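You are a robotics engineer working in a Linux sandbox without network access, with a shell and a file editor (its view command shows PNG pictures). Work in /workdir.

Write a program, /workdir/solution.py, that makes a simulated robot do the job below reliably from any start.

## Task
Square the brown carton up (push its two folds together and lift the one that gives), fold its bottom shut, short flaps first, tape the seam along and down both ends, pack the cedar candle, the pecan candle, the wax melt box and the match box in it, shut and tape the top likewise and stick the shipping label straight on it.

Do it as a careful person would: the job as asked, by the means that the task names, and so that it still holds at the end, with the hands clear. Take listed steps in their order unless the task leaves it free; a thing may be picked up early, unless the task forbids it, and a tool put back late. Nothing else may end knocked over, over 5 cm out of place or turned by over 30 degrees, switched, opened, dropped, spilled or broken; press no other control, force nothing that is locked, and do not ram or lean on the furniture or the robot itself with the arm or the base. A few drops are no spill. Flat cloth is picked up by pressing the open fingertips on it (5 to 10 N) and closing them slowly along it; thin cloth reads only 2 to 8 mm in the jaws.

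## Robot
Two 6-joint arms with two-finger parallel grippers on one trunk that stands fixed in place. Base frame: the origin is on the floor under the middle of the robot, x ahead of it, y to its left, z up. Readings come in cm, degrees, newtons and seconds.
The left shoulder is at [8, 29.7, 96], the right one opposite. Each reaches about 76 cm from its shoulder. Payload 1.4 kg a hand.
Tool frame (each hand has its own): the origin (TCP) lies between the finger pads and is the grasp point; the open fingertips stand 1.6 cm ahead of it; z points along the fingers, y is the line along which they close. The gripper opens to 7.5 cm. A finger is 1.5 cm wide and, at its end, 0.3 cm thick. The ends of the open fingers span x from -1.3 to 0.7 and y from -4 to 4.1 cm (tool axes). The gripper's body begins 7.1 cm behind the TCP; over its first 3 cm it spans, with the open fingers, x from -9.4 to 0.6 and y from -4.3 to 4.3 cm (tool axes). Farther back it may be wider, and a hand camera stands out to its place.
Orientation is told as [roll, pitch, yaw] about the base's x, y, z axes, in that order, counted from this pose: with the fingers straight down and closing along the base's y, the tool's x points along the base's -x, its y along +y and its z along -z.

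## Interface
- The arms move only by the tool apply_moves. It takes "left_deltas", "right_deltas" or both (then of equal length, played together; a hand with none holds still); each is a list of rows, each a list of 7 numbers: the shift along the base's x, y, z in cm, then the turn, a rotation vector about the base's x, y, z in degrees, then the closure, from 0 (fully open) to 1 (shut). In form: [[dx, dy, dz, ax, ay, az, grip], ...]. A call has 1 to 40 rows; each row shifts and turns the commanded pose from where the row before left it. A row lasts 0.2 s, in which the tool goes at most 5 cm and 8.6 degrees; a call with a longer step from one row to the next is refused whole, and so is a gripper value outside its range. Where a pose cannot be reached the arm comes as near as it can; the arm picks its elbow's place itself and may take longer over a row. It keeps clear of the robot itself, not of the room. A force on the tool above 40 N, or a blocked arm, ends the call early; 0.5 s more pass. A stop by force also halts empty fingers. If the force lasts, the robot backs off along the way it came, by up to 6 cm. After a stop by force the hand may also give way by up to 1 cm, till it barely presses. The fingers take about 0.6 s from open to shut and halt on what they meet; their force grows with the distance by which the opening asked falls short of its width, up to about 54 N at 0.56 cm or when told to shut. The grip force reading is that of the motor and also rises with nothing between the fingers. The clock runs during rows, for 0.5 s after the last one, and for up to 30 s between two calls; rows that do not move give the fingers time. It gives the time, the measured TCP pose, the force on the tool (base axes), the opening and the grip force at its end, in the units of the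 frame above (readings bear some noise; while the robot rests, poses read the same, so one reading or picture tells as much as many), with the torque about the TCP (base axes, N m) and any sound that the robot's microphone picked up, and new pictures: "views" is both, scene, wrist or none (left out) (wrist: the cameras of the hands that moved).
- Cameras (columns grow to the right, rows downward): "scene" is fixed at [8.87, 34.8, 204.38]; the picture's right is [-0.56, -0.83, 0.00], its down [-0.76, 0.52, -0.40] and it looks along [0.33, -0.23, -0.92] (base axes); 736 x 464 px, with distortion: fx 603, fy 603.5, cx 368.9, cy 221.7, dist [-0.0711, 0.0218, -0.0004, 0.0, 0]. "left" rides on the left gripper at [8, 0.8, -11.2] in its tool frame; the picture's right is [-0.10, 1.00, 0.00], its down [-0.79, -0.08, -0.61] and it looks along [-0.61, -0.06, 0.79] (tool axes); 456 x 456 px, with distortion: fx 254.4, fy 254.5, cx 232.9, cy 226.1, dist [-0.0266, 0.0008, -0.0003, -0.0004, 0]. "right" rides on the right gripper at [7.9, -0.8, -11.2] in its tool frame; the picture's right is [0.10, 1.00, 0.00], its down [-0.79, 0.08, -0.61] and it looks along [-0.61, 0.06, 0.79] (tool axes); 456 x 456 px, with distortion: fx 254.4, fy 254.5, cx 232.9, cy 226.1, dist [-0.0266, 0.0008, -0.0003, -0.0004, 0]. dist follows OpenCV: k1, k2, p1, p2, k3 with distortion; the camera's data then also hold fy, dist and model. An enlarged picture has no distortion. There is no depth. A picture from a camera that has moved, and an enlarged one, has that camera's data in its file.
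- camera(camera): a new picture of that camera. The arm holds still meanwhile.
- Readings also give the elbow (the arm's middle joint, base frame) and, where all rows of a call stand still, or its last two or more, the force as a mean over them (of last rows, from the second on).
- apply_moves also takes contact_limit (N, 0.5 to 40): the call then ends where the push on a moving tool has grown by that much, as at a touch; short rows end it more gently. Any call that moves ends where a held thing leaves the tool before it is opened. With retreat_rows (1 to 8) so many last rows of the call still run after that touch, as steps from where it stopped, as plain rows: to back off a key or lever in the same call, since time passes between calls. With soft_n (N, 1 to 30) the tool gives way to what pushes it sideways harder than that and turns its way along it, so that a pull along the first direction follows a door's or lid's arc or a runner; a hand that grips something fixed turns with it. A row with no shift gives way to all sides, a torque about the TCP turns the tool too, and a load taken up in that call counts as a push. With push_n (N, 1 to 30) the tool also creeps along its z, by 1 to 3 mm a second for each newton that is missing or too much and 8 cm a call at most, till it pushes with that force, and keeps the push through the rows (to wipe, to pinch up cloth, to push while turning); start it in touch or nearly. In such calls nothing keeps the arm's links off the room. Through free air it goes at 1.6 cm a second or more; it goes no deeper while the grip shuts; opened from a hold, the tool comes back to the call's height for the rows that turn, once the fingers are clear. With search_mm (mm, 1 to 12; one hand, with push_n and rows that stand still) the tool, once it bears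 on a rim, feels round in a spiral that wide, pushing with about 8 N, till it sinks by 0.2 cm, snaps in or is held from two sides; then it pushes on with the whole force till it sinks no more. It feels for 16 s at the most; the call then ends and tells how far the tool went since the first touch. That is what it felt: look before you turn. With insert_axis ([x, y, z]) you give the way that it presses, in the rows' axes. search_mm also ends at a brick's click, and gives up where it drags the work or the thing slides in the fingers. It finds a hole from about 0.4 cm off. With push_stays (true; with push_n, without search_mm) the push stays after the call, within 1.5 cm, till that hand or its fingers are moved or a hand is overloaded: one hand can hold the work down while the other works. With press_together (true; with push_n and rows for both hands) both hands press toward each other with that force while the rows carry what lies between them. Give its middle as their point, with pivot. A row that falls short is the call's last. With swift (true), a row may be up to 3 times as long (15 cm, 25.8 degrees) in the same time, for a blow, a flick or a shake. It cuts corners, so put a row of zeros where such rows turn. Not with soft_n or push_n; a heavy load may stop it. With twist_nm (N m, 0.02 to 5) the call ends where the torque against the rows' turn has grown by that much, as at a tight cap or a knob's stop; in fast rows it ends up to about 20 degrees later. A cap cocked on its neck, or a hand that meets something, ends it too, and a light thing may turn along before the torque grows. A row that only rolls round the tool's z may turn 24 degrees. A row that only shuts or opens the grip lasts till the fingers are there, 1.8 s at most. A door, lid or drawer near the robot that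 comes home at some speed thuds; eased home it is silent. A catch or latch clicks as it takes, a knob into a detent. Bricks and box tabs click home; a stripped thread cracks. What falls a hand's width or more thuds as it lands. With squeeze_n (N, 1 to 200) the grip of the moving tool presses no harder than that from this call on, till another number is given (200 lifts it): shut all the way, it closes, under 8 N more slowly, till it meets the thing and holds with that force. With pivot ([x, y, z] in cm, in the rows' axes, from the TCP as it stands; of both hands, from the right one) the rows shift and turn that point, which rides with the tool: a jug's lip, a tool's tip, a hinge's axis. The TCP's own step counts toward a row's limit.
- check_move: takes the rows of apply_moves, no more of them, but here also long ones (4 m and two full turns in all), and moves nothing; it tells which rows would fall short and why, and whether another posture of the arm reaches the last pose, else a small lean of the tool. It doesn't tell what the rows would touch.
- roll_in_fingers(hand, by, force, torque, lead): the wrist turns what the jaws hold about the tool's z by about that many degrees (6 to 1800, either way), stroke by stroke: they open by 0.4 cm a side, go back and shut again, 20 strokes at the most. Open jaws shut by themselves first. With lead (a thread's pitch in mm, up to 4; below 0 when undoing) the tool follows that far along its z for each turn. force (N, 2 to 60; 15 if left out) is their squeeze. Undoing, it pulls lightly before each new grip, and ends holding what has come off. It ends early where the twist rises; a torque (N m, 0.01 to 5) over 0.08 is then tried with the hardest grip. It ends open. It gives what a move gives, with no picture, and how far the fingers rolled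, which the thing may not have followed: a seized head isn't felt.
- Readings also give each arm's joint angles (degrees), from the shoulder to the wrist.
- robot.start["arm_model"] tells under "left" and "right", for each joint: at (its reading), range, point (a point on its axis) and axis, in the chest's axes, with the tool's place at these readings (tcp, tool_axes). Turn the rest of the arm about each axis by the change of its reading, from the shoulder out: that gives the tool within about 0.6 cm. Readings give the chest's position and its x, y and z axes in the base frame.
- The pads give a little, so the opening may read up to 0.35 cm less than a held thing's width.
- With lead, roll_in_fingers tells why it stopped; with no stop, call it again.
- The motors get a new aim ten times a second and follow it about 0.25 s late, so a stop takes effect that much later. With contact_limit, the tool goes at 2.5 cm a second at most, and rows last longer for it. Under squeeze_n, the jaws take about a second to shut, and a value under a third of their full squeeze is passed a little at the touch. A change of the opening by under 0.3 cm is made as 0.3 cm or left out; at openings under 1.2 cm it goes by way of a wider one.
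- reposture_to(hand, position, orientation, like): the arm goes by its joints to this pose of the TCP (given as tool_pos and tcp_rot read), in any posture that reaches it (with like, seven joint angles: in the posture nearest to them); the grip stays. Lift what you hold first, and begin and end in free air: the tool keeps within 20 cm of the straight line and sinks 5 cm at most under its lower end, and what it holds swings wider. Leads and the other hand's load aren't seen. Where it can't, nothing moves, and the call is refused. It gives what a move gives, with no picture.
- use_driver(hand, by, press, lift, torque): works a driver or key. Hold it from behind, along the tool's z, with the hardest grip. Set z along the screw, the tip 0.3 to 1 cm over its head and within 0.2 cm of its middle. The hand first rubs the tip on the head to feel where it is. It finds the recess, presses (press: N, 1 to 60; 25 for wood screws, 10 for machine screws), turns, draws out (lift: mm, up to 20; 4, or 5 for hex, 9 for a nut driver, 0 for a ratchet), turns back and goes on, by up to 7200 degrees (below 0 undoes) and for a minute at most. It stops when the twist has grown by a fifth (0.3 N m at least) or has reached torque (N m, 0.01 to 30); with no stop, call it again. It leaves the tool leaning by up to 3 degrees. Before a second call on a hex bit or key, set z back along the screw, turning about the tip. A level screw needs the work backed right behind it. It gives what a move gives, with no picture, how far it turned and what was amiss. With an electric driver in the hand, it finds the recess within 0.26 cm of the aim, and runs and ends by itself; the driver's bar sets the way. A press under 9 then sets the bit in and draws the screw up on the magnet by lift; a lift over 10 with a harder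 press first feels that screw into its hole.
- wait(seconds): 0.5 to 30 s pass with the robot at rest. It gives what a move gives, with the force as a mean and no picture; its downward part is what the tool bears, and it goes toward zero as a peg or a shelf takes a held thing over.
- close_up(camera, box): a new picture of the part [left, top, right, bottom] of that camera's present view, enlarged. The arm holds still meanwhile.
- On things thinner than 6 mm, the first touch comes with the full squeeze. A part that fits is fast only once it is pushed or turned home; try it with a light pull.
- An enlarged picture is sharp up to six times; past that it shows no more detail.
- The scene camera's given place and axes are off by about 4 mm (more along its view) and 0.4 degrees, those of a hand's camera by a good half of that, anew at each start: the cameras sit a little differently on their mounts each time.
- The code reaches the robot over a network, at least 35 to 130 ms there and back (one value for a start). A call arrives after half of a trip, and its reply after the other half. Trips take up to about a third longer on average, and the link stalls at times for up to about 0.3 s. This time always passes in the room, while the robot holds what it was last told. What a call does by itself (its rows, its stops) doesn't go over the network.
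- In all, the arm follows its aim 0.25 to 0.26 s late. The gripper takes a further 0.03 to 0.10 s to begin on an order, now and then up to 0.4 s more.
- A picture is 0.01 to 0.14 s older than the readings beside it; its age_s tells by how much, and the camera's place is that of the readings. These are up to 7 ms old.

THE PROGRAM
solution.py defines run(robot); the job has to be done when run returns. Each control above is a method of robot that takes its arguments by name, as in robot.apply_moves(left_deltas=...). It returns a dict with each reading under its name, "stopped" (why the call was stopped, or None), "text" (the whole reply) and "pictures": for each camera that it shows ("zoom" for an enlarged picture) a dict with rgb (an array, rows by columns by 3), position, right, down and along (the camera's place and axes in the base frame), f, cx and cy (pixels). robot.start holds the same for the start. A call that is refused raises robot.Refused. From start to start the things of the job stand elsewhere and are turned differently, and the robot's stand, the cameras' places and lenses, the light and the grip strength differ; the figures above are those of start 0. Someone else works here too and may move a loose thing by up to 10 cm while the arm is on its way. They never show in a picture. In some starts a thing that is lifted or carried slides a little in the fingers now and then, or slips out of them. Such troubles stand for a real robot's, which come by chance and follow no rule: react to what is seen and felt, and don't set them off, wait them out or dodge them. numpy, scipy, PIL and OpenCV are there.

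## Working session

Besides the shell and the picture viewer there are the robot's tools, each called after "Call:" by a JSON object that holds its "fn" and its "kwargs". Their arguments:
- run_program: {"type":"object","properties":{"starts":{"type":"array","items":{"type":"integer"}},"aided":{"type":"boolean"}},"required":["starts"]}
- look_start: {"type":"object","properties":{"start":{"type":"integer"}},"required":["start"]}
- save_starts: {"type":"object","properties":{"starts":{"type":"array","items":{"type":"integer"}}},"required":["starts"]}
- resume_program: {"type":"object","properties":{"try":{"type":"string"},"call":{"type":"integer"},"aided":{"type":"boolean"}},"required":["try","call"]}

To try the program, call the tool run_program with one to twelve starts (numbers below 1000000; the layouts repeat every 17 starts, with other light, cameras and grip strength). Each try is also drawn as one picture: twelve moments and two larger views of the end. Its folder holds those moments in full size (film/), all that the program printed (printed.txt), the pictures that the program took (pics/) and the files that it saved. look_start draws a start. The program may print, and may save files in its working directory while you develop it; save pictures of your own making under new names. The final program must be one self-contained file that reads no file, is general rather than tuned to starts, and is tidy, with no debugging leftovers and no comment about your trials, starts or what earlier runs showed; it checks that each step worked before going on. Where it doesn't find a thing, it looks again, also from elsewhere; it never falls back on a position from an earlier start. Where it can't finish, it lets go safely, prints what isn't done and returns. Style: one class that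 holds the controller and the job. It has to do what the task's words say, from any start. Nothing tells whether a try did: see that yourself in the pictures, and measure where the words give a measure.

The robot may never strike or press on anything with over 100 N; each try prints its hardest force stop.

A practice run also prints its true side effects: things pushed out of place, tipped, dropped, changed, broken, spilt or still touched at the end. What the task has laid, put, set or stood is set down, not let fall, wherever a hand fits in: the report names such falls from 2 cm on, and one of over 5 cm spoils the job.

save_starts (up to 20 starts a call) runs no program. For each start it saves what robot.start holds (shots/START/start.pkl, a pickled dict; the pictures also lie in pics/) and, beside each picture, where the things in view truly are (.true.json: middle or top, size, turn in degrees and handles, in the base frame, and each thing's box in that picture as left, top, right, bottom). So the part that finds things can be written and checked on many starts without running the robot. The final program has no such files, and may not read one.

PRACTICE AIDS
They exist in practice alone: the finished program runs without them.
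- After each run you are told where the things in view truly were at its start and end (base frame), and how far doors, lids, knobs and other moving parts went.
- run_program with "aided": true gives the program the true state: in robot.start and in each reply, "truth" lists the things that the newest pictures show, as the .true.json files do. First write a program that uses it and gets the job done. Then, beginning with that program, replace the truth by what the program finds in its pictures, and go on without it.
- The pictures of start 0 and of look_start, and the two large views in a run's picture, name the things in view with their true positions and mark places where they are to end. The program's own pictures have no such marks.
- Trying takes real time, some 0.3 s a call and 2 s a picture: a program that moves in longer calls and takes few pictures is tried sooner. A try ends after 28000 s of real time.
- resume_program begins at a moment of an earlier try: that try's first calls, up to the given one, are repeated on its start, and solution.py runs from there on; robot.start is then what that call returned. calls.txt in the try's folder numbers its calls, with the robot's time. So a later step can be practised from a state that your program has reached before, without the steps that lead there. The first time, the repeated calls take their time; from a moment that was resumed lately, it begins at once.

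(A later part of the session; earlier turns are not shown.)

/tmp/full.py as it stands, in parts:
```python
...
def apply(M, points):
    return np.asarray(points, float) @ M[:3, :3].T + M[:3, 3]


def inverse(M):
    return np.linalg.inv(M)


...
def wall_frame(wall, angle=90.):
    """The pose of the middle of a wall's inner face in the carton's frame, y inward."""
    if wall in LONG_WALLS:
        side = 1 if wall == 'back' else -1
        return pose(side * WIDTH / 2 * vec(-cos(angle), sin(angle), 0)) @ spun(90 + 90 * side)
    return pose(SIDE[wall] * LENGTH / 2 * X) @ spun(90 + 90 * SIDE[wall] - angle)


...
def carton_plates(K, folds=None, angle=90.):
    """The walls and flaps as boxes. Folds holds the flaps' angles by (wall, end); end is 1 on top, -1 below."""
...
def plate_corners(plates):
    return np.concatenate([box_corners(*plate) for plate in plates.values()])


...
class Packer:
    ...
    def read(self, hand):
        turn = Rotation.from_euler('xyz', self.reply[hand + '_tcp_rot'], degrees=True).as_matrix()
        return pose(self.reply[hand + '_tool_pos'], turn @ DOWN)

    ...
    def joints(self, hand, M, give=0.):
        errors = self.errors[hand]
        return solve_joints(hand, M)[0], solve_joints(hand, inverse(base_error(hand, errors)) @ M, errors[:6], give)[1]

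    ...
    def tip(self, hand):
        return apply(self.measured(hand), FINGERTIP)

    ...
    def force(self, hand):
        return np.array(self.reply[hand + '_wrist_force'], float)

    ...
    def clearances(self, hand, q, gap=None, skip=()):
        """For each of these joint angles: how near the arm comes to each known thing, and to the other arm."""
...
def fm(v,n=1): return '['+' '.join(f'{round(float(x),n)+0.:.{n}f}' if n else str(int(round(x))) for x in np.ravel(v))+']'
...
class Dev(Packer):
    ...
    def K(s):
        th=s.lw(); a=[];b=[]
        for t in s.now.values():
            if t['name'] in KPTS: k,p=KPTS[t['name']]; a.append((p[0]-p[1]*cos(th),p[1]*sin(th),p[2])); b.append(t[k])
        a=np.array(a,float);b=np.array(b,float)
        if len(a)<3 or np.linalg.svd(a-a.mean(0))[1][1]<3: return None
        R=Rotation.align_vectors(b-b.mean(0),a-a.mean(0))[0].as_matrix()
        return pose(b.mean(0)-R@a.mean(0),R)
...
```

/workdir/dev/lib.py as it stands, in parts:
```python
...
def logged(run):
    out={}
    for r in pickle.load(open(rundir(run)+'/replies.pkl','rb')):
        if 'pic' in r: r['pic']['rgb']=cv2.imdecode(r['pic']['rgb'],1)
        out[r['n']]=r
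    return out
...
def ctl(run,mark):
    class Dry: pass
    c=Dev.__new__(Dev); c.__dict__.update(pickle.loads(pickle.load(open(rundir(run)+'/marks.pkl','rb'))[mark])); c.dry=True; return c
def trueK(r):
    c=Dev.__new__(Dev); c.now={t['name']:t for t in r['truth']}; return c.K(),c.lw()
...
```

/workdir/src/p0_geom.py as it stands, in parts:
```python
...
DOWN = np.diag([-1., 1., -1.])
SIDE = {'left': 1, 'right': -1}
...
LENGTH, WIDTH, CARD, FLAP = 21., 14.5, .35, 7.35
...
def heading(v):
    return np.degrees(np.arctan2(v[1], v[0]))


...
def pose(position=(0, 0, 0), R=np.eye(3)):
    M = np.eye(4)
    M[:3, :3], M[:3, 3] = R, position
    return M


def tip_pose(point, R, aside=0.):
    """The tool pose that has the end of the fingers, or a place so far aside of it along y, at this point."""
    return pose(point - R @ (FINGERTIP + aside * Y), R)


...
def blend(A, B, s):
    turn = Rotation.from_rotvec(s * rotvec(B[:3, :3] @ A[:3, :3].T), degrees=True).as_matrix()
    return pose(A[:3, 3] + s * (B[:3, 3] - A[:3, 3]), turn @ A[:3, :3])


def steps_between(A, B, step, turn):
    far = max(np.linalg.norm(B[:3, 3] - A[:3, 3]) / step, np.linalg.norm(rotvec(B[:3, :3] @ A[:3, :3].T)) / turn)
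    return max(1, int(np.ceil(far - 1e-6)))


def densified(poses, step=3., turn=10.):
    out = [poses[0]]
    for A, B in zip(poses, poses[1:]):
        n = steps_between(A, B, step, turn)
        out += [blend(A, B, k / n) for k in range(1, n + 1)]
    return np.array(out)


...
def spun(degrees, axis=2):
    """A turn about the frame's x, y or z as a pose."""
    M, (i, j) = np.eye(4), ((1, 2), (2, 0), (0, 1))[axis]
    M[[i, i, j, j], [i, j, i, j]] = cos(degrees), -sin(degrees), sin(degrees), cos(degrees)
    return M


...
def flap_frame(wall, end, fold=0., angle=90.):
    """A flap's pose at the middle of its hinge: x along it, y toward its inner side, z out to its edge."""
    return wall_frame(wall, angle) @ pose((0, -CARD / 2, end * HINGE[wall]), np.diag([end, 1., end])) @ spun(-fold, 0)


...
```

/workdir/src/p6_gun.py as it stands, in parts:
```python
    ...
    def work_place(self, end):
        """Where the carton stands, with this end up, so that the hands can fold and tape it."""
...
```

```bash
cd /workdir && grep -n "^def \|^[A-Z_, ]* = " src/p0_geom.py | cut -c1-150 | sed -n 1,200p | awk -F: '{printf "%s:%s | ", $1, $2}' | cut -c1-6000; echo; python3 - <<'E'
import re
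s=open('/workdir/src/p0_geom.py').read()
for n in ('turning_holds','sliding_holds','carry_path','pinch_span','quarters','standing','lying','lying_frame','flap_frame','loaded','tip_pose','leaning'):
    m=re.search(r'^def '+n+r'\(.*?(?=\n\n\n)',s,re.S|re.M); print(m.group(0))
E
```

```text
15:X, Y, Z = np.eye(3) | 16:DOWN = np.diag([-1., 1., -1.]) | 17:SIDE = {'left' | 18:OTHER = {'left' | 19:TABLE, TRAY = 76., 76.4 | 20:FREE_AIR, ATTEMPTS = 3., 4 | 21:NO_LOAD, NO_WEIGHT = np.zeros((0, 4)), (0., np.zeros(3)) | 24:SHOULDER_OUT, UPPER_ARM, FOREARM, WRIST_LINK = 2., 26.4, 25.22, 7.4 | 25:WRIST = np.array([-4.4, 0, -16.63]) | 26:FINGERTIP = np.array([0, 0, 1.6]) | 27:TIP_BALLS = 16 | 28:PALM = np.array([.65, 0, -2.2]) | 29:JOINT_LOW = np.array([-140, -88, 3, -74.2, -88, -118]) | 30:JOINT_HIGH = np.array([140, 118, 161.2, 101.8, 88, 118]) | 31:LINK_GUARD = np.array([.6, .3, 1.1, 2.9, 1, 0, 0, 0, 0, 1.5, 1]) | 32:JOINT_STIFFNESS = np.array([80., 80, 80, 10, 10, 10]) | 34:ARM_ERRORS = np.array([1, 1, 1, 2.5, 2, 2, .2, .2, .25, .25, .25, .25, .8, .8, .5, .6, .6]) | 35:SCENE_ERRORS = np.array([.4, .4, .5, .35, .35, .35]) | 36:JOINT_PLAY = .2 | 37:GOOD_FIT, POOR_FIT = .58, .42 | 38:CAMERA, SIGHT = np.array([8, 0, -11.2]), np.array([-.22, 0, .975]) | 41:LENGTH, WIDTH, CARD, FLAP = 21., 14.5, .35, 7.35 | 42:LONG_HINGE, SHORT_HINGE = 5.1, 4.7 | 43:LONG_WALLS = ('front', 'back') | 44:WALLS = {'front' | 45:HINGE = {wall | 46:REACH, FLOOR = LONG_HINGE + FLAP, CARD / 2 - SHORT_HINGE | 47:FLAT, OVERBEND = 2., 135. | 48:ENTRY_GAP, FOLD_LEANS = .7, {'left' | 49:PINCH, PINCH_ROLL, SQUEEZE = 8., 15., 14. | 51:ASTRIDE = (-8, .8), (-5.5, .8), (-3, 1.2), (-1, 1.6), (.4, 1.6), (1.8, 1.6), (3, 1.6), (3, .4) | 54:GUN_HEIGHT, GUN_WEIGHT, HANDLE_WIDTH = 2.9, 5., 2.2 | 55:HUB, HUB_RADIUS, HANDLE = np.array([5.9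, 2.8, 2.5]), 3.67, np.array([-6.5, 0, 0]) | 56:GUN_CENTRE, ROLLER, ROLLER_RADIUS = np.array([4., 1, 0]), np.array([16.55, -3.3, 0]), 1.2 | 57:GUN_BALLS = np.array([(x, 0, 0, 1.7) for x in (-11.5, -9, -6.5, -4, -1.5)] | 62:ONTO_THE_TOP = [(3, 5, -40, 0, 0), (3, 3, -40, 0, 0), (3, 1.2, -40, 0, 0), (3, 1.2, -40, 0, 8)] | 63:UP_THE_WALL = [(-15, -6, 0, 0, 0), (-13.5, -6, 3, 0, 0), (-12.05, -6, 6, 0, 0), (-12.05, -6, 6, 6, 0), | 66:DOWN_THE_WALL = [(6, 1.2, -45, 0, 8), (9.5, 1.2, -50, 0, 6.5), (11.5, 1, -52, 0, 3), (12.05, -.5, -52, -1.5, 0), | 68:CUT = [(12.05, -5.2, -42, -6, 0), (12.2, -5, -31, -7, 0), (12.6, -5, -19, -7, 0), (16, -5, -15, 0, 0), (18, -1, -10, 0, 0)] | 71:LABEL_LENGTH, LABEL_WIDTH, LABEL_HEIGHT, LABEL_BITE = 11.4, 7.6, 83.5, 1.3 | 72:LABEL_HALF = np.array([LABEL_LENGTH / 2, LABEL_WIDTH / 2, .01]) | 73:LABEL_DROOP, LABEL_DIP, LABEL_ASIDE, DAB = 16., 30., 2.6, 7. | 76:HUES = {'green' | 77:CARD_TINT = np.array([.21, -.33, 4.8]) | 80:def vec(*values) | 84:def unit(v) | 88:def sin(degrees) | 92:def cos(degrees) | 96:def heading(v) | 100:def wrap(degrees, period=360) | 104:def rot(axis, degrees) | 108:def rotvec(R) | 112:def axes(z, x) | 119:def pose(position=(0, 0, 0), R=np.eye(3)) | 120:    M = np.eye(4) | 125:def tip_pose(point, R, aside=0.) | 130:def leaning(yaw=0., outward=0., leftward=0.) | 135:def nudge(p, point) | 140:def apply(M, points) | 144:def inverse(M) | 148:def shifted(M, step) | 152:def backed(M, distance) | 156:def turned(M, point, axis, degrees) | 157:    R = rot(axis, degrees) | 161:def blend(A, B, s) | 166:def steps_between(A, B, step, turn) | 171:def densified(poses, step=3., turn=10.) | 179:def in_step(paths, step, turn) | 190:def arm_base(hand) | 194:def solve_joints(hand, M, offsets=0., give=0.) | 199:    R = M[...,  | 218:def arm_frames(hand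, q) | 233:    M = np.zeros(q.shape[ | 240:def loaded(hand, M, force, point=None) | 249:def base_error(hand, errors) | 253:def true_pose(hand, read, errors) | 258:def read_pose(hand, true, errors) | 262:def camera_error(hand, read, errors) | 267:def hand_balls(hand, gap) | 280:def arm_balls(hand, q, tool_balls) | 295:def box_gap(balls, box) | 302:def arm_gap(balls, others) | 309:def box_corners(M, half) | 313:def spun(degrees, axis=2) | 320:def wall_frame(wall, angle=90.) | 328:def flap_frame(wall, end, fold=0., angle=90.) | 333:def carton_plates(K, folds=None, angle=90.) | 344:def plate_corners(plates) | 348:def plate_points(plates) | 353:def apart(K, other) | 358:def standing(K, folds=None, angle=90.) | 363:def lying(flat, angle) | 368:def lying_frame(K, angle) | 373:def carry_path(start, end, corners, lift=1., count=12) | 377:        K = blend(start, turned(end, end[ | 378:        K = turned(K, K[ | 383:def turning_holds(start, end) | 388:def sliding_holds(K) | 393:def pinch_span(hold) | 397:def project(picture, points) | 410:def in_view(picture, points, border=2) | 416:def moved_picture(picture, M) | 422:def rays(picture, pixels) | 424:    K = np.array([[picture['f'], 0, picture['cx']], [0, picture.get('fy', picture['f']), picture['cy']], [0, 0, 1]]) | 430:def on_plane(picture, pixels, height) | 435:def seen_at(picture, image, points) | 441:def grid(frame, xs, ys, z=0.) | 445:def tint(picture, blur=1.) | 451:def card_colour(picture, points) | 458:def card_likeness(picture, card) | 466:def card_views(pictures, points) | 471:def palm_pose(K, end, wall, style, angle) | 478:    R = Rotation.from_euler('ZXZ', np.stack([across, -90 - dip, 90 + roll], -1), degrees=True).as_matrix() | 480:    M = np.zeros(R.shape[ | 485:def creasing_path(K, flap, style) | 492:def seam_frame(K,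 end) | 497:def gun_grip(tilt, along, facing) | 502:def gun_on(seam, along, height, lean) | 504:    R = np.column_stack([vec(sin(lean), 0, -cos(lean)), vec(-cos(lean), 0, -sin(lean)), Y]) | 508:def moved_balls(M, balls) | 512:def label_grip(roll, turn, slid=(0, 0, 0)) | 517:def label_end(label, dip, raised=0.) | 523:def hanging_label(droop) | 

def turning_holds(start, end):
    """Where to hold the carton so that its own weight turns it: low down, on the side that is to rise."""
    return [pose((0, 4, 3) * (end[2, :3] - low * start[2, :3])) for low in (.7, .3)]
def sliding_holds(K):
    """Where to hold the standing carton in order to slide it: by its short walls, or else by its long ones."""
    return [pose(2 * Z), pose(2 * Z) @ spun(90 * np.sign(K[1, 1]))]
def carry_path(start, end, corners, lift=1., count=12):
    """Carton poses from start to end with its length level and its lowest corner just clear of the table."""
    path, yaw = [], wrap(heading(end[:, 0]) - heading(start[:, 0]))
    for s in np.linspace(0, 1, count):
        K = blend(start, turned(end, end[:3, 3], Z, -yaw), s)
        K = turned(K, K[:3, 3], Z, s * yaw)
        path.append(shifted(K, (TABLE + lift * min(1, 6 * s, 6 - 6 * s) - apply(K, corners)[:, 2].min()) * Z))
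def pinch_span(hold):
    return np.abs(hold[:2, 0]) @ (LENGTH, WIDTH) + 2 * CARD + .6Traceback (most recent call last):
  File "<stdin>", line 4, in <module>
AttributeError: 'NoneType' object has no attribute 'group'
```

```bash
cd /workdir && python3 - <<'E'
import re
s=open('/workdir/src/p0_geom.py').read()+open('/workdir/src/p0_vis.py').read()
for n in ('quarters','standing','lying','lying_frame','wall_frame','flap_frame','loaded','tip_pose','leaning','hand_balls','solve_joints'):
    m=re.search(r'^def '+n+r'\(.*?(?=\n\n\n)',s,re.S|re.M); print(m.group(0))
E
cat > /tmp/a.py <<'E'
exec(open('/workdir/dev/lib.py').read())
import io,contextlib
for r in ('083.121','083.127','083.129','083.131'):
    c=ctl(r,'e1'); c.log_=lambda *a,**k:None
    place=c.work_place(-1); K=c.carton
    goal=blend(K, place, 1 / steps_between(K, place, 30, 45))
    print(r,K[:3,3].round(1),heading(K[:,0]).round(),c.angle.round(),'->',goal[:3,3].round(1),heading(goal[:,0]).round())
    def astride(hand, style, K, angle, depth):
        turn = spun(style[0], 1) @ pose(R=DOWN) @ spun(style[1])
        return K @ flap_frame(hand, round(K[2, 2]), 0, angle) @ tip_pose((FLAP - depth) * Z, turn[:3, :3])
    for hand in SIDE:
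        for style in itertools.product(range(-45, 46, 15), (0, 180)):
            path=[astride(hand, style, *st) for st in ((K, c.angle, -2.5), (K, c.angle, 3), (goal, 90, 3), (goal, 90, -2.5))]
            q,m=c.joints(hand,densified(path))
            names=[n for n in c.world if not n.startswith('carton '+hand)]
            cl=c.clearances(hand,q,5,('arm','carton '+hand)).min(0)
            if m.min()>-20: print('  ',hand,style,'margin',m.min().round(),'q',q[m.argmin()].round(),'clear',cl.min().round(1),names[cl.argmin()])
E
python3 /tmp/a.py
```

```text
def quarters(K):
    """By how many quarter turns the carton is tumbled: 0 with its top up, 1 on its front wall, 2 with its bottom up."""
    return round(heading((K[2, 2], K[2, 1])) / 90) % 4
def standing(K, folds=None, angle=90.):
    """The carton's pose raised or lowered so that it rests on the table."""
    return shifted(K, (TABLE - plate_corners(carton_plates(K, folds, angle))[:, 2].min()) * Z)
def lying(flat, angle):
    """The carton's pose while it lies on its front wall, whose frame has x toward the top flaps."""
    return flat @ pose((0, -WIDTH / 2 * cos(angle), CARD + WIDTH / 2 * sin(angle)), np.column_stack([Y, Z, X]))
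def lying_frame(K, angle):
    """The frame of the front wall on which the carton lies."""
    return K @ inverse(lying(np.eye(4), angle))
def wall_frame(wall, angle=90.):
    """The pose of the middle of a wall's inner face in the carton's frame, y inward."""
    if wall in LONG_WALLS:
        side = 1 if wall == 'back' else -1
        return pose(side * WIDTH / 2 * vec(-cos(angle), sin(angle), 0)) @ spun(90 + 90 * side)
    return pose(SIDE[wall] * LENGTH / 2 * X) @ spun(90 + 90 * SIDE[wall] - angle)
def flap_frame(wall, end, fold=0., angle=90.):
    """A flap's pose at the middle of its hinge: x along it, y toward its inner side, z out to its edge."""
    return wall_frame(wall, angle) @ pose((0, -CARD / 2, end * HINGE[wall]), np.diag([end, 1., end])) @ spun(-fold, 0)
def loaded(hand, M, force, point=None):
    """The command that leaves the soft arm at M while the tool exerts this force at the point."""
    q = solve_joints(hand, M)[0]
    _, points, joint_axes = arm_frames(hand, q)
    point = apply(M, FINGERTIP) if point is None else point
    torque = np.cross(joint_axes, point - points) @ force / 100
    return arm_frames(hand, np.clip(q + np.degrees(torque / JOINT_STIFFNESS), JOINT_LOW + 1, JOINT_HIGH - 1))[0]
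def tip_pose(point, R, aside=0.):
    """The tool pose that has the end of the fingers, or a place so far aside of it along y, at this point."""
    return pose(point - R @ (FINGERTIP + aside * Y), R)
def leaning(yaw=0., outward=0., leftward=0.):
    """The tool's axes with the fingers swung from straight down, all then turned by the yaw."""
    return rot(Z, yaw) @ rot(X, leftward) @ rot(Y, -outward) @ DOWN
def hand_balls(hand, gap):
    """Balls (x, y, z, radius in the tool frame) that cover the fingers, the gripper's body and its camera."""
    balls = []
    for z, out, radius, xs in ((1.35, .15, .25, (-.35, .35)), (0, .3, .35, (.25, -.6, -1.3)),
                               (-2, .55, .6, (0, -1.5, -3)), (-4.3, 1.1, 1, (-.4, -2.5, -4.5)),
                               (-5.8, 1.9, 1, (-.4, -3, -6, -8.5))):
        balls += [(x, s * (gap / 2 + out), z, radius) for s in (-1, 1) for x in xs]
    balls += [(x, y, -7.5, 1.3) for x in (-.6, -4.4, -8.2) for y in (-3.1, 0, 3.1)]
    balls += [(-8.3, 0, -9.5, 1.5), (-4.4, 0, -10.5, 3), (-4.4, 0, -13.5, 3.1), (-4.4, 0, -16.6, 3.3)]
    balls += [(x, SIDE[hand] * .5, -11.5, .7) for x in (1, 2.5, 4, 5.5)] + [(8.7, SIDE[hand] * .8, -11.8, 1.8)]
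    return np.array(balls)
def solve_joints(hand, M, offsets=0., give=0.):
    """The joint angles for tool poses, and how far inside their limits they are (below 0: out of reach).

    Give: the degrees that the wrist's joints have to keep in hand in order to press.
    """
    R = M[..., :3, :3]
    wrist = M[..., :3, 3] + R @ WRIST - arm_base(hand)
    swing = np.arctan2(wrist[..., 1], wrist[..., 0])
    out = np.stack([np.cos(swing), np.sin(swing), 0 * swing], -1)
    z = R[..., 2]
    pitch = np.arctan2((z * out).sum(-1), -z[..., 2])
    r = (wrist * out).sum(-1) - SHOULDER_OUT - WRIST_LINK * np.sin(pitch)
    up = wrist[..., 2] + WRIST_LINK * np.cos(pitch)
    span = np.hypot(r, up)
    elbow = np.arccos(np.clip((span ** 2 - UPPER_ARM ** 2 - FOREARM ** 2) / (2 * UPPER_ARM * FOREARM), -1, 1))
    shoulder = np.arctan2(r, up) - np.arctan2(FOREARM * np.sin(elbow), UPPER_ARM + FOREARM * np.cos(elbow))
    k = out * np.cos(pitch)[..., None] + Z * np.sin(pitch)[..., None]
    yaw = np.arcsin(np.clip((z * np.cross(Z, out)).sum(-1), -1, 1))
    roll = np.arctan2((R[..., 1] * k).sum(-1), -(R[..., 0] * k).sum(-1))
    q = wrap(np.degrees(np.stack([swing, shoulder, elbow, np.pi - pitch - shoulder - elbow, yaw, roll], -1)))
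    margin = (np.minimum(q - offsets - JOINT_LOW, JOINT_HIGH - q + offsets) - give * (np.arange(6) > 2)).min(-1)
    return q, np.minimum(margin, 15 * (UPPER_ARM + FOREARM - 0.5 - span))
083.121 [48.3 -5.6 88.4] 90.0 65.0 -> [49.  -1.  88.4] 46.0
   left (45, 180) margin 34.0 q [-21.  35.  39.  63. -16.  17.] clear 0.9 carton front -1
   right (-45, 0) margin -2.0 q [ 45.  32.  40. 107. -45.  88.] clear -0.5 carton front -1
   right (-45, 180) margin -8.0 q [  37.    9.   86.   59.  -39. -127.] clear -1.1 carton front -1
   right (-30, 0) margin -4.0 q [ 38.  35.  31. 110. -30.  81.] clear -0.3 carton front -1
   right (-30, 180) margin -7.0 q [  32.   15.   70.   78.  -25. -126.] clear -0.9 carton front -1
   right (-15, 0) margin -10.0 q [ 18.  51.   0. 118. -10.  43.] clear -0.2 carton front -1
   right (-15, 180) margin -9.0 q [  27.   24.   50.   96.  -12. -128.] clear -0.4 carton front -1
   right (0, 180) margin -14.0 q [  22.   42.   17.  121.    0. -132.] clear -0.4 carton front -1
083.127 [38.5 -3.9 88.4] 40.0 78.0 -> [39.  -4.  88.4] 36.0
   left (30, 180) margin 17.0 q [-31.  40.  23.  89. -11.  20.] clear 3.3 carton front -1
   left (45, 180) margin 46.0 q [-27.  20.  61.  60. -24.  27.] clear 1.5 carton front -1
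   right (-30, 0) margin -16.0 q [ 48.  17.  57. 117. -28. 113.] clear 3.8 carton front -1
   right (-30, 180) margin -14.0 q [ 59.  25.  57. 115. -25. -55.] clear -0.8 carton front -1
   right (-15, 0) margin -9.0 q [ 39.  12.  61. 110. -15. 102.] clear 4.0 carton back -1
   right (-15, 180) margin -9.0 q [ 54.  18.  59. 110. -13. -63.] clear 0.6 carton front -1
   right (0, 0) margin -5.0 q [ 31.  11.  63. 105.   0.  85.] clear 2.2 carton back -1
   right (0, 180) margin -5.0 q [ 46.  13.  61. 106.   0. -72.] clear 2.6 carton front -1
   right (15, 0) margin -5.0 q [ 23.  13.  65. 105.  15.  76.] clear 0.3 carton back -1
   right (15, 180) margin -6.0 q [ 38.  11.  62. 106.  15. -88.] clear 4.5 carton front -1
   right (30, 0) margin -7.0 q [ 16.  17.  67. 107.  28.  67.] clear -1.0 carton back -1
   right (30, 180) margin -9.0 q [ 29.  12.  62. 109.  30. -98.] clear 3.3 carton back -1
   right (45, 0) margin -11.0 q [ 11.  22.  69. 111.  40.  57.] clear -1.2 carton back -1
   right (45, 180) margin -15.0 q [  21.   16.   63.  115.   43. -110.] clear 1.5 carton back -1
083.129 [47.  -2.2 88.4] 56.0 64.0 -> [47.  -1.  88.4] 41.0
   left (45, 180) margin 41.0 q [-20.  31.  44.  67. -27.  31.] clear 0.9 carton front -1
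   right (-45, 180) margin -19.0 q [ 51.  43.  36. 120. -42. -62.] clear -1.2 carton front -1
   right (-30, 180) margin -16.0 q [ 47.  39.  34. 116. -29. -71.] clear -1.0 carton front -1
   right (-15, 0) margin -19.0 q [ 29.  36.  26. 118. -15.  89.] clear 2.4 carton front -1
   right (-15, 180) margin -16.0 q [ 41.  36.  31. 115. -15. -79.] clear -0.4 carton front -1
   right (0, 0) margin -20.0 q [ 28.  37.  25. 118.   0.  77.] clear 1.7 carton back -1
   right (0, 180) margin -18.0 q [ 35.  35.  28. 116.   0. -85.] clear 0.4 carton front -1
083.131 [47.1 -6.3 88.4] 34.0 89.0 -> [43.  -1.  88.4] 36.0
   left (45, 180) margin -3.0 q [-26.  56.   0.  83. -21.  23.] clear -0.5 carton front -1
   right (-45, 180) margin -19.0 q [ 62.  38.  46. 120. -39. -55.] clear -1.0 carton front -1
   right (-30, 0) margin -16.0 q [ 47.  28.  42. 117. -29. 103.] clear -0.5 carton front -1
   right (-30, 180) margin -14.0 q [ 58.  32.  45. 115. -28. -65.] clear -0.7 carton front -1
   right (-15, 0) margin -12.0 q [ 39.  25.  44. 112. -15.  94.] clear -0.5 carton front -1
   right (-15, 180) margin -11.0 q [ 52.  28.  45. 112. -14. -73.] clear -0.5 carton front -1
   right (0, 0) margin -12.0 q [ 22.  27.  43. 111.   0.  79.] clear 0.2 carton front -1
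   right (0, 180) margin -11.0 q [ 36.  25.  45. 110.   0. -87.] clear -0.4 carton front -1
   right (15, 0) margin -14.0 q [ 15.  30.  42. 113.  14.  72.] clear 0.3 carton front -1
   right (15, 180) margin -14.0 q [ 28.  26.  42. 113.  15. -95.] clear -0.3 carton front -1
   right (30, 0) margin -18.0 q [ 10.  35.  42. 117.  27.  64.] clear -0.9 carton back -1
```

```bash
cd /workdir && cat > dev/flip.py <<'E'
import sys
exec(open('/workdir/dev/lib.py').read())
r,a,b=sys.argv[1],int(sys.argv[2]),int(sys.argv[3])
L=logged(r); c=ctl(r,'s3')
for n in range(a,b+1):
    x=L.get(n)
    if not x or 'left_tool_pos' not in x: continue
    c.reply=x
    try: K,w=trueK(x)
    except Exception as e: print(n,'no truth'); continue
    Ki=inverse(K); out=[]
    for h in SIDE:
        W=K@wall_frame(h,w); out.append(f"{h[0]} {fm(apply(Ki,c.tip(h)))} w{fm(apply(inverse(W),c.tip(h)))} F{fm(c.force(h),0)}")
    print(n,f"w{w:.0f} K{fm(K[:3,3])} yaw{heading(K[:,0]):.0f} tilt{np.degrees(np.arcsin(K[2,0])):.0f} tumble{heading((K[2,2],K[2,1])):.0f} low{plate_corners(carton_plates(K,None,w))[:,2].min()-76:.1f} |",' | '.join(out))
E
python3 dev/flip.py 083.121 80 88; echo; python3 dev/flip.py 083.129 95 103; echo; python3 dev/flip.py 083.127 77 85; echo;  python3 dev/flip.py 083.135 73 81; echo; python3 dev/flip.py 083.131 94 102
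```

```text
80 w88 K[44.9 -6.9 83.6] yaw98 tilt-0 tumble90 low-0.0 | l [13.2 -2.5 -2.9] w[-2.6 -2.6 -2.9] F[-2 0 2] | r [-12.2 -2.3 -2.6] w[2.3 -1.8 -2.6] F[1 -1 1]
81 w88 K[44.9 -6.9 83.6] yaw98 tilt-0 tumble90 low-0.0 | l [12.7 -3.1 -3.0] w[-3.2 -2.1 -3.0] F[-1 1 2] | r [-11.6 -2.7 -2.8] w[2.7 -1.2 -2.8] F[0 0 1]
82 w81 K[44.9 -7.4 83.5] yaw97 tilt0 tumble90 low0.0 | l [11.7 -2.5 -2.9] w[-2.7 -0.8 -2.9] F[-2 6 0] | r [-9.9 -2.9 -2.9] w[3.0 0.1 -2.9] F[2 -6 -1]
83 w75 K[45.6 -5.8 88.4] yaw85 tilt-3 tumble114 low-0.1 | l [11.9 -2.3 -3.1] w[-2.6 -0.8 -3.1] F[0 6 -2] | r [-9.7 -2.8 -3.2] w[2.9 0.0 -3.2] F[0 -7 -1]
84 w75 K[46.9 -4.3 90.6] yaw73 tilt-2 tumble144 low-0.1 | l [11.9 -2.4 -3.4] w[-2.7 -0.7 -3.4] F[1 5 0] | r [-9.8 -3.0 -3.4] w[3.1 -0.1 -3.4] F[0 -6 0]
85 w64 K[47.6 -5.7 88.4] yaw88 tilt-0 tumble180 low-0.1 | l [12.4 0.0 -5.3] w[-0.9 -1.7 -5.3] F[-2 0 0] | r [-1.4 -7.5 -7.0] w[10.8 4.8 -7.0] F[0 0 -3]
86 w64 K[48.3 -6.1 88.6] yaw91 tilt-0 tumble-179 low-0.0 | l [12.4 2.6 -3.6] w[1.5 -2.8 -3.6] F[-2 -1 0] | r [1.7 -7.4 -6.6] w[11.9 7.8 -6.6] F[-2 -3 -1]
87 w64 K[48.4 -6.0 88.6] yaw90 tilt-0 tumble-179 low-0.1 | l [12.3 2.4 -3.3] w[1.3 -2.7 -3.3] F[-3 -1 1] | r [1.7 -7.4 -6.4] w[11.9 7.8 -6.4] F[-1 -1 1]
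88 w65 K[48.2 -6.0 88.4] yaw89 tilt0 tumble180 low-0.0 | l [17.5 8.7 -3.7] w[4.9 -10.1 -3.7] F[3 -1 0] | r [-3.4 -11.1 -3.2] w[13.1 1.6 -3.2] F[0 1 -1]

95 w88 K[48.5 -10.3 83.6] yaw100 tilt-0 tumble90 low0.0 | l [13.1 -2.4 -2.8] w[-2.5 -2.5 -2.8] F[-1 1 1] | r [-12.5 -2.9 -3.6] w[2.8 -2.1 -3.6] F[-7 -4 4]
96 w88 K[48.5 -10.3 83.6] yaw100 tilt-0 tumble90 low0.0 | l [12.4 -2.9 -2.8] w[-3.0 -1.8 -2.8] F[-1 1 1] | r [-11.6 -3.0 -2.9] w[2.9 -1.2 -2.9] F[-8 -3 4]
97 w86 K[48.6 -10.4 83.6] yaw100 tilt0 tumble90 low0.0 | l [11.4 -2.7 -2.6] w[-2.7 -0.8 -2.6] F[-1 7 0] | r [-10.2 -2.8 -2.7] w[2.8 0.1 -2.7] F[-7 -11 5]
98 w82 K[47.9 -6.9 88.8] yaw97 tilt-12 tumble107 low-0.1 | l [11.5 -2.4 -2.7] w[-2.5 -0.6 -2.7] F[-1 5 -3] | r [-10.1 -2.6 -3.0] w[2.6 0.0 -3.0] F[2 -8 0]
99 w76 K[48.5 -4.9 92.2] yaw83 tilt-15 tumble131 low-0.1 | l [11.8 -2.3 -2.9] w[-2.6 -0.7 -2.9] F[-1 8 0] | r [-9.8 -2.6 -3.4] w[2.7 0.0 -3.4] F[0 -8 1]
100 w76 K[46.4 -3.0 89.1] yaw58 tilt-1 tumble-175 low-0.1 | l [11.9 -2.3 -3.5] w[-2.6 -0.8 -3.5] F[5 6 1] | r [-9.6 -3.0 -3.7] w[3.2 0.1 -3.7] F[-4 -9 0]
101 w72 K[47.1 -1.9 88.4] yaw49 tilt0 tumble-180 low-0.0 | l [11.9 -2.0 -3.1] w[-2.3 -0.7 -3.1] F[1 4 0] | r [-9.6 -3.2 -3.6] w[3.4 -0.1 -3.6] F[-6 -8 1]
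102 w71 K[47.2 -1.9 88.4] yaw50 tilt-0 tumble180 low-0.1 | l [11.9 -1.9 -3.0] w[-2.2 -0.8 -3.0] F[2 5 1] | r [-9.5 -3.3 -3.4] w[3.5 -0.1 -3.4] F[-5 -8 1]
103 w64 K[46.8 -2.5 88.4] yaw56 tilt0 tumble180 low-0.0 | l [15.8 0.3 -3.5] w[-2.1 -4.9 -3.5] F[-4 1 0] | r [-11.8 -6.9 -2.8] w[5.7 -4.2 -2.8] F[0 2 0]

77 w91 K[39.2 -15.6 83.6] yaw93 tilt-0 tumble90 low-0.0 | l [12.7 -0.8 -3.2] w[-0.8 -2.2 -3.2] F[-1 2 -1] | r [-12.5 -1.0 -2.9] w[1.0 -1.9 -2.9] F[2 0 1]
78 w91 K[39.2 -15.6 83.6] yaw93 tilt-0 tumble90 low-0.0 | l [12.1 -1.3 -3.2] w[-1.3 -1.6 -3.2] F[-2 2 0] | r [-11.8 -1.3 -3.2] w[1.3 -1.3 -3.2] F[1 -1 0]
79 w89 K[39.2 -15.6 83.6] yaw93 tilt-0 tumble90 low0.0 | l [10.7 -1.1 -2.9] w[-1.1 -0.2 -2.9] F[0 7 1] | r [-10.9 -1.3 -3.4] w[1.3 -0.5 -3.4] F[2 -8 -2]
80 w87 K[38.8 -12.1 88.6] yaw81 tilt-7 tumble110 low-0.0 | l [10.7 -0.8 -2.9] w[-0.8 -0.2 -2.9] F[0 7 -2] | r [-11.0 -1.4 -3.3] w[1.4 -0.6 -3.3] F[1 -9 1]
81 w87 K[39.0 -9.1 90.9] yaw65 tilt-3 tumble140 low-0.0 | l [10.7 -0.7 -3.2] w[-0.7 -0.1 -3.2] F[1 6 0] | r [-11.1 -1.1 -3.3] w[1.1 -0.6 -3.3] F[-2 -8 1]
82 w86 K[37.6 -4.8 89.8] yaw48 tilt-2 tumble-171 low-0.1 | l [10.7 -0.6 -3.7] w[-0.6 -0.1 -3.7] F[-1 6 -2] | r [-11.0 -1.0 -3.8] w[0.9 -0.6 -3.8] F[-3 -4 2]
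83 w78 K[38.6 -3.5 88.4] yaw37 tilt-0 tumble180 low-0.1 | l [10.8 -0.5 -3.5] w[-0.5 -0.2 -3.5] F[1 5 2] | r [-10.8 -0.9 -3.7] w[0.8 -0.5 -3.7] F[-5 -5 0]
84 w78 K[38.7 -3.5 88.4] yaw37 tilt-0 tumble180 low-0.1 | l [10.8 -0.4 -3.5] w[-0.5 -0.2 -3.5] F[4 5 1] | r [-10.8 -0.8 -3.7] w[0.8 -0.5 -3.7] F[-6 -5 2]
85 w78 K[38.6 -3.7 88.4] yaw40 tilt0 tumble-180 low-0.1 | l [14.4 0.2 -3.5] w[-0.6 -3.9 -3.5] F[-7 1 -1] | r [-13.9 -1.6 -3.5] w[0.9 -3.6 -3.5] F[2 1 1]

73 w88 K[46.3 1.1 83.6] yaw99 tilt-0 tumble90 low-0.0 | l [13.0 -1.1 -3.1] w[-1.2 -2.4 -3.1] F[0 1 1] | r [-12.6 -0.7 -2.8] w[0.6 -2.1 -2.8] F[0 -1 1]
74 w88 K[46.3 1.1 83.6] yaw99 tilt-0 tumble90 low-0.0 | l [12.2 -1.1 -2.7] w[-1.2 -1.7 -2.7] F[-1 1 1] | r [-11.9 -1.1 -2.9] w[1.1 -1.5 -2.9] F[0 -1 1]
75 w87 K[46.2 0.9 83.6] yaw98 tilt-0 tumble90 low-0.0 | l [10.9 -0.9 -2.9] w[-0.9 -0.4 -2.9] F[-2 7 1] | r [-10.5 -1.3 -3.1] w[1.3 0.0 -3.1] F[0 -6 1]
76 w87 K[44.9 0.5 88.3] yaw85 tilt-5 tumble111 low-0.1 | l [10.9 -0.7 -3.0] w[-0.7 -0.4 -3.0] F[1 5 -3] | r [-10.4 -0.9 -3.0] w[0.9 0.0 -3.0] F[2 -7 -1]
77 w90 K[44.4 -0.1 90.9] yaw67 tilt-3 tumble134 low0.3 | l [10.9 -0.7 -3.3] w[-0.7 -0.4 -3.3] F[0 6 -2] | r [-10.4 -0.6 -3.1] w[0.6 0.1 -3.1] F[-2 -6 0]
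78 w92 K[43.6 -0.5 91.0] yaw48 tilt-4 tumble155 low-0.1 | l [10.8 -0.7 -3.6] w[-0.7 -0.3 -3.6] F[1 5 -2] | r [-10.4 -0.4 -3.4] w[0.4 0.1 -3.4] F[-1 -5 1]
79 w103 K[44.0 -1.4 90.3] yaw35 tilt-0 tumble148 low-0.2 | l [10.4 -0.9 -3.2] w[-0.9 -0.1 -3.2] F[1 4 2] | r [-10.6 -0.5 -3.3] w[0.5 0.0 -3.3] F[-6 -4 1]
80 w104 K[44.0 -1.4 90.3] yaw35 tilt0 tumble148 low-0.2 | l [10.4 -1.0 -3.0] w[-1.0 -0.1 -3.0] F[3 5 2] | r [-10.6 -0.4 -3.2] w[0.4 0.0 -3.2] F[-4 -5 2]
81 w85 K[37.1 7.8 83.6] yaw40 tilt-0 tumble90 low0.0 | l [13.1 8.3 10.5] w[8.1 -3.3 10.5] F[-4 -1 -1] | r [-15.4 8.3 8.3] w[-8.7 -4.1 8.3] F[1 0 0]

94 w88 K[45.4 -2.7 83.6] yaw98 tilt-0 tumble90 low-0.0 | l [13.2 -0.9 -2.9] w[-1.0 -2.7 -2.9] F[-1 1 1] | r [-12.2 -1.2 -2.9] w[1.1 -1.7 -2.9] F[2 -1 0]
95 w88 K[45.4 -2.7 83.6] yaw98 tilt-0 tumble90 low-0.0 | l [12.7 -1.6 -3.1] w[-1.6 -2.1 -3.1] F[0 1 1] | r [-11.5 -1.3 -2.9] w[1.3 -1.0 -2.9] F[1 -1 0]
96 w88 K[45.4 -2.7 83.6] yaw98 tilt-0 tumble90 low-0.0 | l [11.5 -1.1 -2.9] w[-1.1 -1.0 -2.9] F[-1 7 0] | r [-10.4 -1.3 -2.9] w[1.3 0.1 -2.9] F[3 -8 0]
97 w88 K[44.7 -1.8 88.6] yaw87 tilt-7 tumble110 low-0.0 | l [11.3 -1.1 -3.2] w[-1.1 -0.8 -3.2] F[0 7 0] | r [-10.5 -1.2 -3.1] w[1.2 -0.1 -3.1] F[2 -7 1]
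98 w88 K[44.4 -1.8 90.8] yaw66 tilt-2 tumble144 low-0.1 | l [11.2 -1.4 -3.5] w[-1.4 -0.7 -3.5] F[1 7 0] | r [-10.6 -1.3 -3.3] w[1.2 -0.1 -3.3] F[1 -7 0]
99 w88 K[44.2 -1.6 91.1] yaw48 tilt-3 tumble155 low0.1 | l [11.1 -1.4 -3.6] w[-1.5 -0.5 -3.6] F[3 7 -1] | r [-10.7 -1.3 -3.4] w[1.3 -0.2 -3.4] F[-3 -5 1]
100 w93 K[44.2 -1.9 90.0] yaw35 tilt0 tumble160 low-0.3 | l [10.8 -1.6 -3.6] w[-1.6 -0.4 -3.6] F[2 4 2] | r [-10.9 -1.3 -3.4] w[1.3 -0.4 -3.4] F[-6 -5 2]
101 w94 K[44.3 -1.8 89.7] yaw35 tilt0 tumble162 low-0.4 | l [10.8 -1.6 -3.5] w[-1.6 -0.4 -3.5] F[3 5 2] | r [-11.0 -1.3 -3.4] w[1.3 -0.3 -3.4] F[-7 -6 3]
102 w88 K[47.0 -6.7 88.4] yaw34 tilt0 tumble180 low-0.0 | l [14.1 -8.5 -3.8] w[-8.6 -3.4 -3.8] F[-4 -2 0] | r [-14.4 -7.5 -3.4] w[7.4 -4.1 -3.4] F[1 2 0]
```

```bash
cd /workdir && for s in 105 128 136; do echo "== $s"; cat runs/083_start$s/log.txt | tr '\n' ' ' | sed -e 's/.*@s3=/@s3=/' | sed -e 's/<fold left.*//' | cut -c1-700; echo; done; python3 - <<'E'
exec(open('/workdir/dev/lib.py').read())
L=logged('083.129'); last=None
for n,x in L.items():
    for t in x.get('truth',[]):
        if t['name']=='shipping label':
            k=str({a:b for a,b in t.items() if a in('middle','turn','turned','turn_deg')})
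            if k!=last: print(n,k)
            last=k
E
python3 dev/flip.py 083.140 46 62; cat runs/083_start105/log.txt | tr '\n' ' ' | sed -e 's/.*@s6=/@s6=/' | cut -c1-2500
```

```text
== 105
@s3=68 t124 <work on the carton: [47.0 -1.0 88.4]41 2.5> <hold the carton: [0] 0.3> <pinch: [32 60 60 32 45 45] > #73 saw q0.91/1  err[-0.5 0.2 0.0]-0,0 |  <skew: [] 4.0> #83 saw q0.89/1  err[-0.4 0.1 0.0]-0,0 | w89 K[47.3 -1.3 88.4] x41 

== 128
@s3=72 t144 <work on the carton: [39.0 -4.0 88.4]36 1.6> <hold the carton: [0] 0.3> <pinch: [32 15 45 40 15 15] > #77 saw q0.91/1  err[-0.1 0.2 0.0]-0,-0 | K[37.1 -6.2 83.6] <skew: [] 3.2> #87 saw q0.92/1  err[-0.1 0.2 0.1]-0,0 | w89 K[38.1 -3.8 88.4] x35 

== 136
@s3=71 t142 <work on the carton: [43.0 -4.0 88.4]36 2.7> <hold the carton: [0] 0.5> <pinch: [32 30 60 40 30 30] > #76 saw q0.97/1  err[0.3 0.0 0.0]-0,1 |  <skew: [] 8.6> #86 saw q0.18/1  err[0.9 -2.0 5.0]-0,13 | w76 K[38.9 -1.1 83.4] x66 #89 saw q0.38/1  err[-4.1 1.7 5.0]1,11 |  #90 saw q0.16/1  err[3.6 -2.4 5.0]23,-9 |  #91 saw q0.39/1  err[-4.2 1.7 5.0]1,11 |  #92 saw q0.41/1  err[-0.6 2.2 5.0]90,14 |  #93 saw q0.41/1  err[-0.6 2.2 5.0]-90,14 |  #94 saw q0.21/1  err[0.9 -2.0 5.0]0,13 |  #95 saw q0.97/1  err[0.3 0.0 0.0]-0,0 |  #101 saw q0.90/2  err[0.4 0.4 0.0]-0,-3 | w91 K[38.9 -0.7 83.6] <hold the carton: [0] 0.5> <pinch: [32 60 60 32 -15 -15] > #106 saw q0.99/1  err[0.4 0.2 0.0]-0,-1 | 

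1 {}
@s6=364 t730 <slid: [0.5 -0.1 1.4]0 8.9> #375 saw q0.84/2  err[-0.4 0.1 0.1]-0,-0 | rb90 #387 saw q0.90/2  err[-0.2 0.1 0.1]1,1 | bb90 #388 mat[5.0 2.5]-15=[5.3 2.7 -3.4]t0 wax[-2.5 0.2]-3=[-2.3 0.2 -3.1]t5 #391 saw q0.87/2  err[-0.4 0.1 0.1]-0,-0 | fb90 #404 saw q0.91/2  err[-0.1 0.0 0.1]0,0 | K[43.9 1.2 81.2] x57 #405 mat[5.0 2.4]-15=[5.3 2.5 -3.4]t0 wax[-2.5 4.6]0=[-2.2 4.7 -3.2]t4  @s7=405 t805 <slid: [-0.2 0.0 1.9]0 8.2> #418 saw q0.86/2  err[-0.3 0.1 0.1]-1,-1 | lb90 #430 saw q0.92/2  err[-0.1 0.1 0.1]0,0 |  #431 mat[5.4 2.6]-18=[5.3 2.6 -3.4]t0 wax[-1.9 4.6]0=[-2.2 4.7 -3.2]t4 ced[1.9 -2.8]0=[1.9 -2.8 -2.7]t5 #434 saw q0.86/2  err[-0.3 0.1 0.1]-1,-1 | bb90 K[43.9 1.3 81.2] #447 saw q0.94/2  err[-0.2 0.0 0.1]0,-0 | K[44.0 1.2 81.2] x56 #448 mat[5.4 2.6]-15=[5.2 2.6 -3.4]t0 wax[-2.0 4.6]0=[-2.3 4.7 -3.2]t4 ced[1.8 -4.5]0=[1.7 -4.6 -2.7]t5  @s8=448 t882   #455 STOP in row 6 (left hand): the held thing left the tool; the commanded pose is now   attempt>pack>put_in>travel>move>follow>check_hold  @e1=455 t899 Could not pack the pecan candle: the pecan candle slipped out of the fingers. #459 saw q0.98/1  err[-0.4 0.2 0.1]-0,-0 |  #461 mat[5.0 2.2]-15=[5.2 2.6 -3.4]t0 wax[-2.4 4.4]0=[-2.3 4.7 -3.2]t4 ced[1.4 -4.8]0=[1.7 -4.6 -2.7]t5 #463 mat[5.0 1.9]-15=[5.2 2.6 -3.4]t0 wax[-2.4 3.9]3=[-2.3 4.7 -3.2]t4 ced[1.5 -5.2]0=[1.7 -4.6 -2.7]t5 #465 mat[5.1 2.4]-15=[5.2 2.6 -3.4]t0 wax[-2.2 4.4]0=[-2.3 4.7 -3.2]t4 ced[1.5 -4.8]0=[1.8 -4.6 -2.7]t5  attempt>pack>find_item>search_carton>travel  @e2=465 t918 Could not pack the pecan candle: the left hand cannot reach its next place. #468 saw q0.98/1  err[-0.4 0.2 0.1]-0,-0 |  #470 mat[5.0 2.2]-15=[5.2 2.6 -3.4]t0 wax[-2.4 4.2]3=[-2.3 4.7 -3.2]t4 ced[1.4 -4.9]0=[1.7 -4.6 -2.7]t5 #472 mat[5.1 1.9]-15=[5.2 2.6 -3.4]t0 wax[-2.2 3.8]0=[-2.3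 4.7 -3.2]t4 ced[1.5 -5.4]0=[1.7 -4.6 -2.7]t5 #474 mat[5.1 2.4]-15=[5.2 2.6 -3.4]t0 wax[-2.2 4.4]0=[-2.3 4.7 -3.2]t4 ced[1.5 -4.8]0=[1.8 -4.6 -2.7]t5  attempt>pack>find_item>search_carton>travel  @e3=474 t937 Could not pack the pecan candle: the left hand cannot reach its next place. #477 saw q0.98/1  err[-0.4 0.2 0.1]-0,-0 |  #479 mat[5.0 2.4]-15=[5.2 2.6 -3.4]t0 wax[-2.4 4.4]3=[-2.3 4.7 -3.2]t4 ced[1.4 -4.8]0=[1.7 -4.6 -2.7]t5 #481 mat[5.1 1.9]-15=[5.2 2.6 -3.4]t0 wax[-2.4 3.9]3=[-2.3 4.7 -3.2]t4 ced[1.5 -5.4]0=[1.7 -4.6 -2.7]t5 #483 mat[5.1 2.4]-15=[5.2 2.6 -3.4]t0 wax[-2.2 4.4]0=[-2.3 4.7 -3.2]t4 ced[1.5 -4.8]0=[1.8 -4.6 -2.7]t5  attempt>pack>find_item>search_carton>travel  @e4=483 t956Traceback (most recent call last):
  File "/workdir/dev/flip.py", line 4, in <module>
    L=logged(r); c=ctl(r,'s3')
                   ~~~^^^^^^^^
  File "<string>", line 60, in ctl
KeyError: 's3'
```

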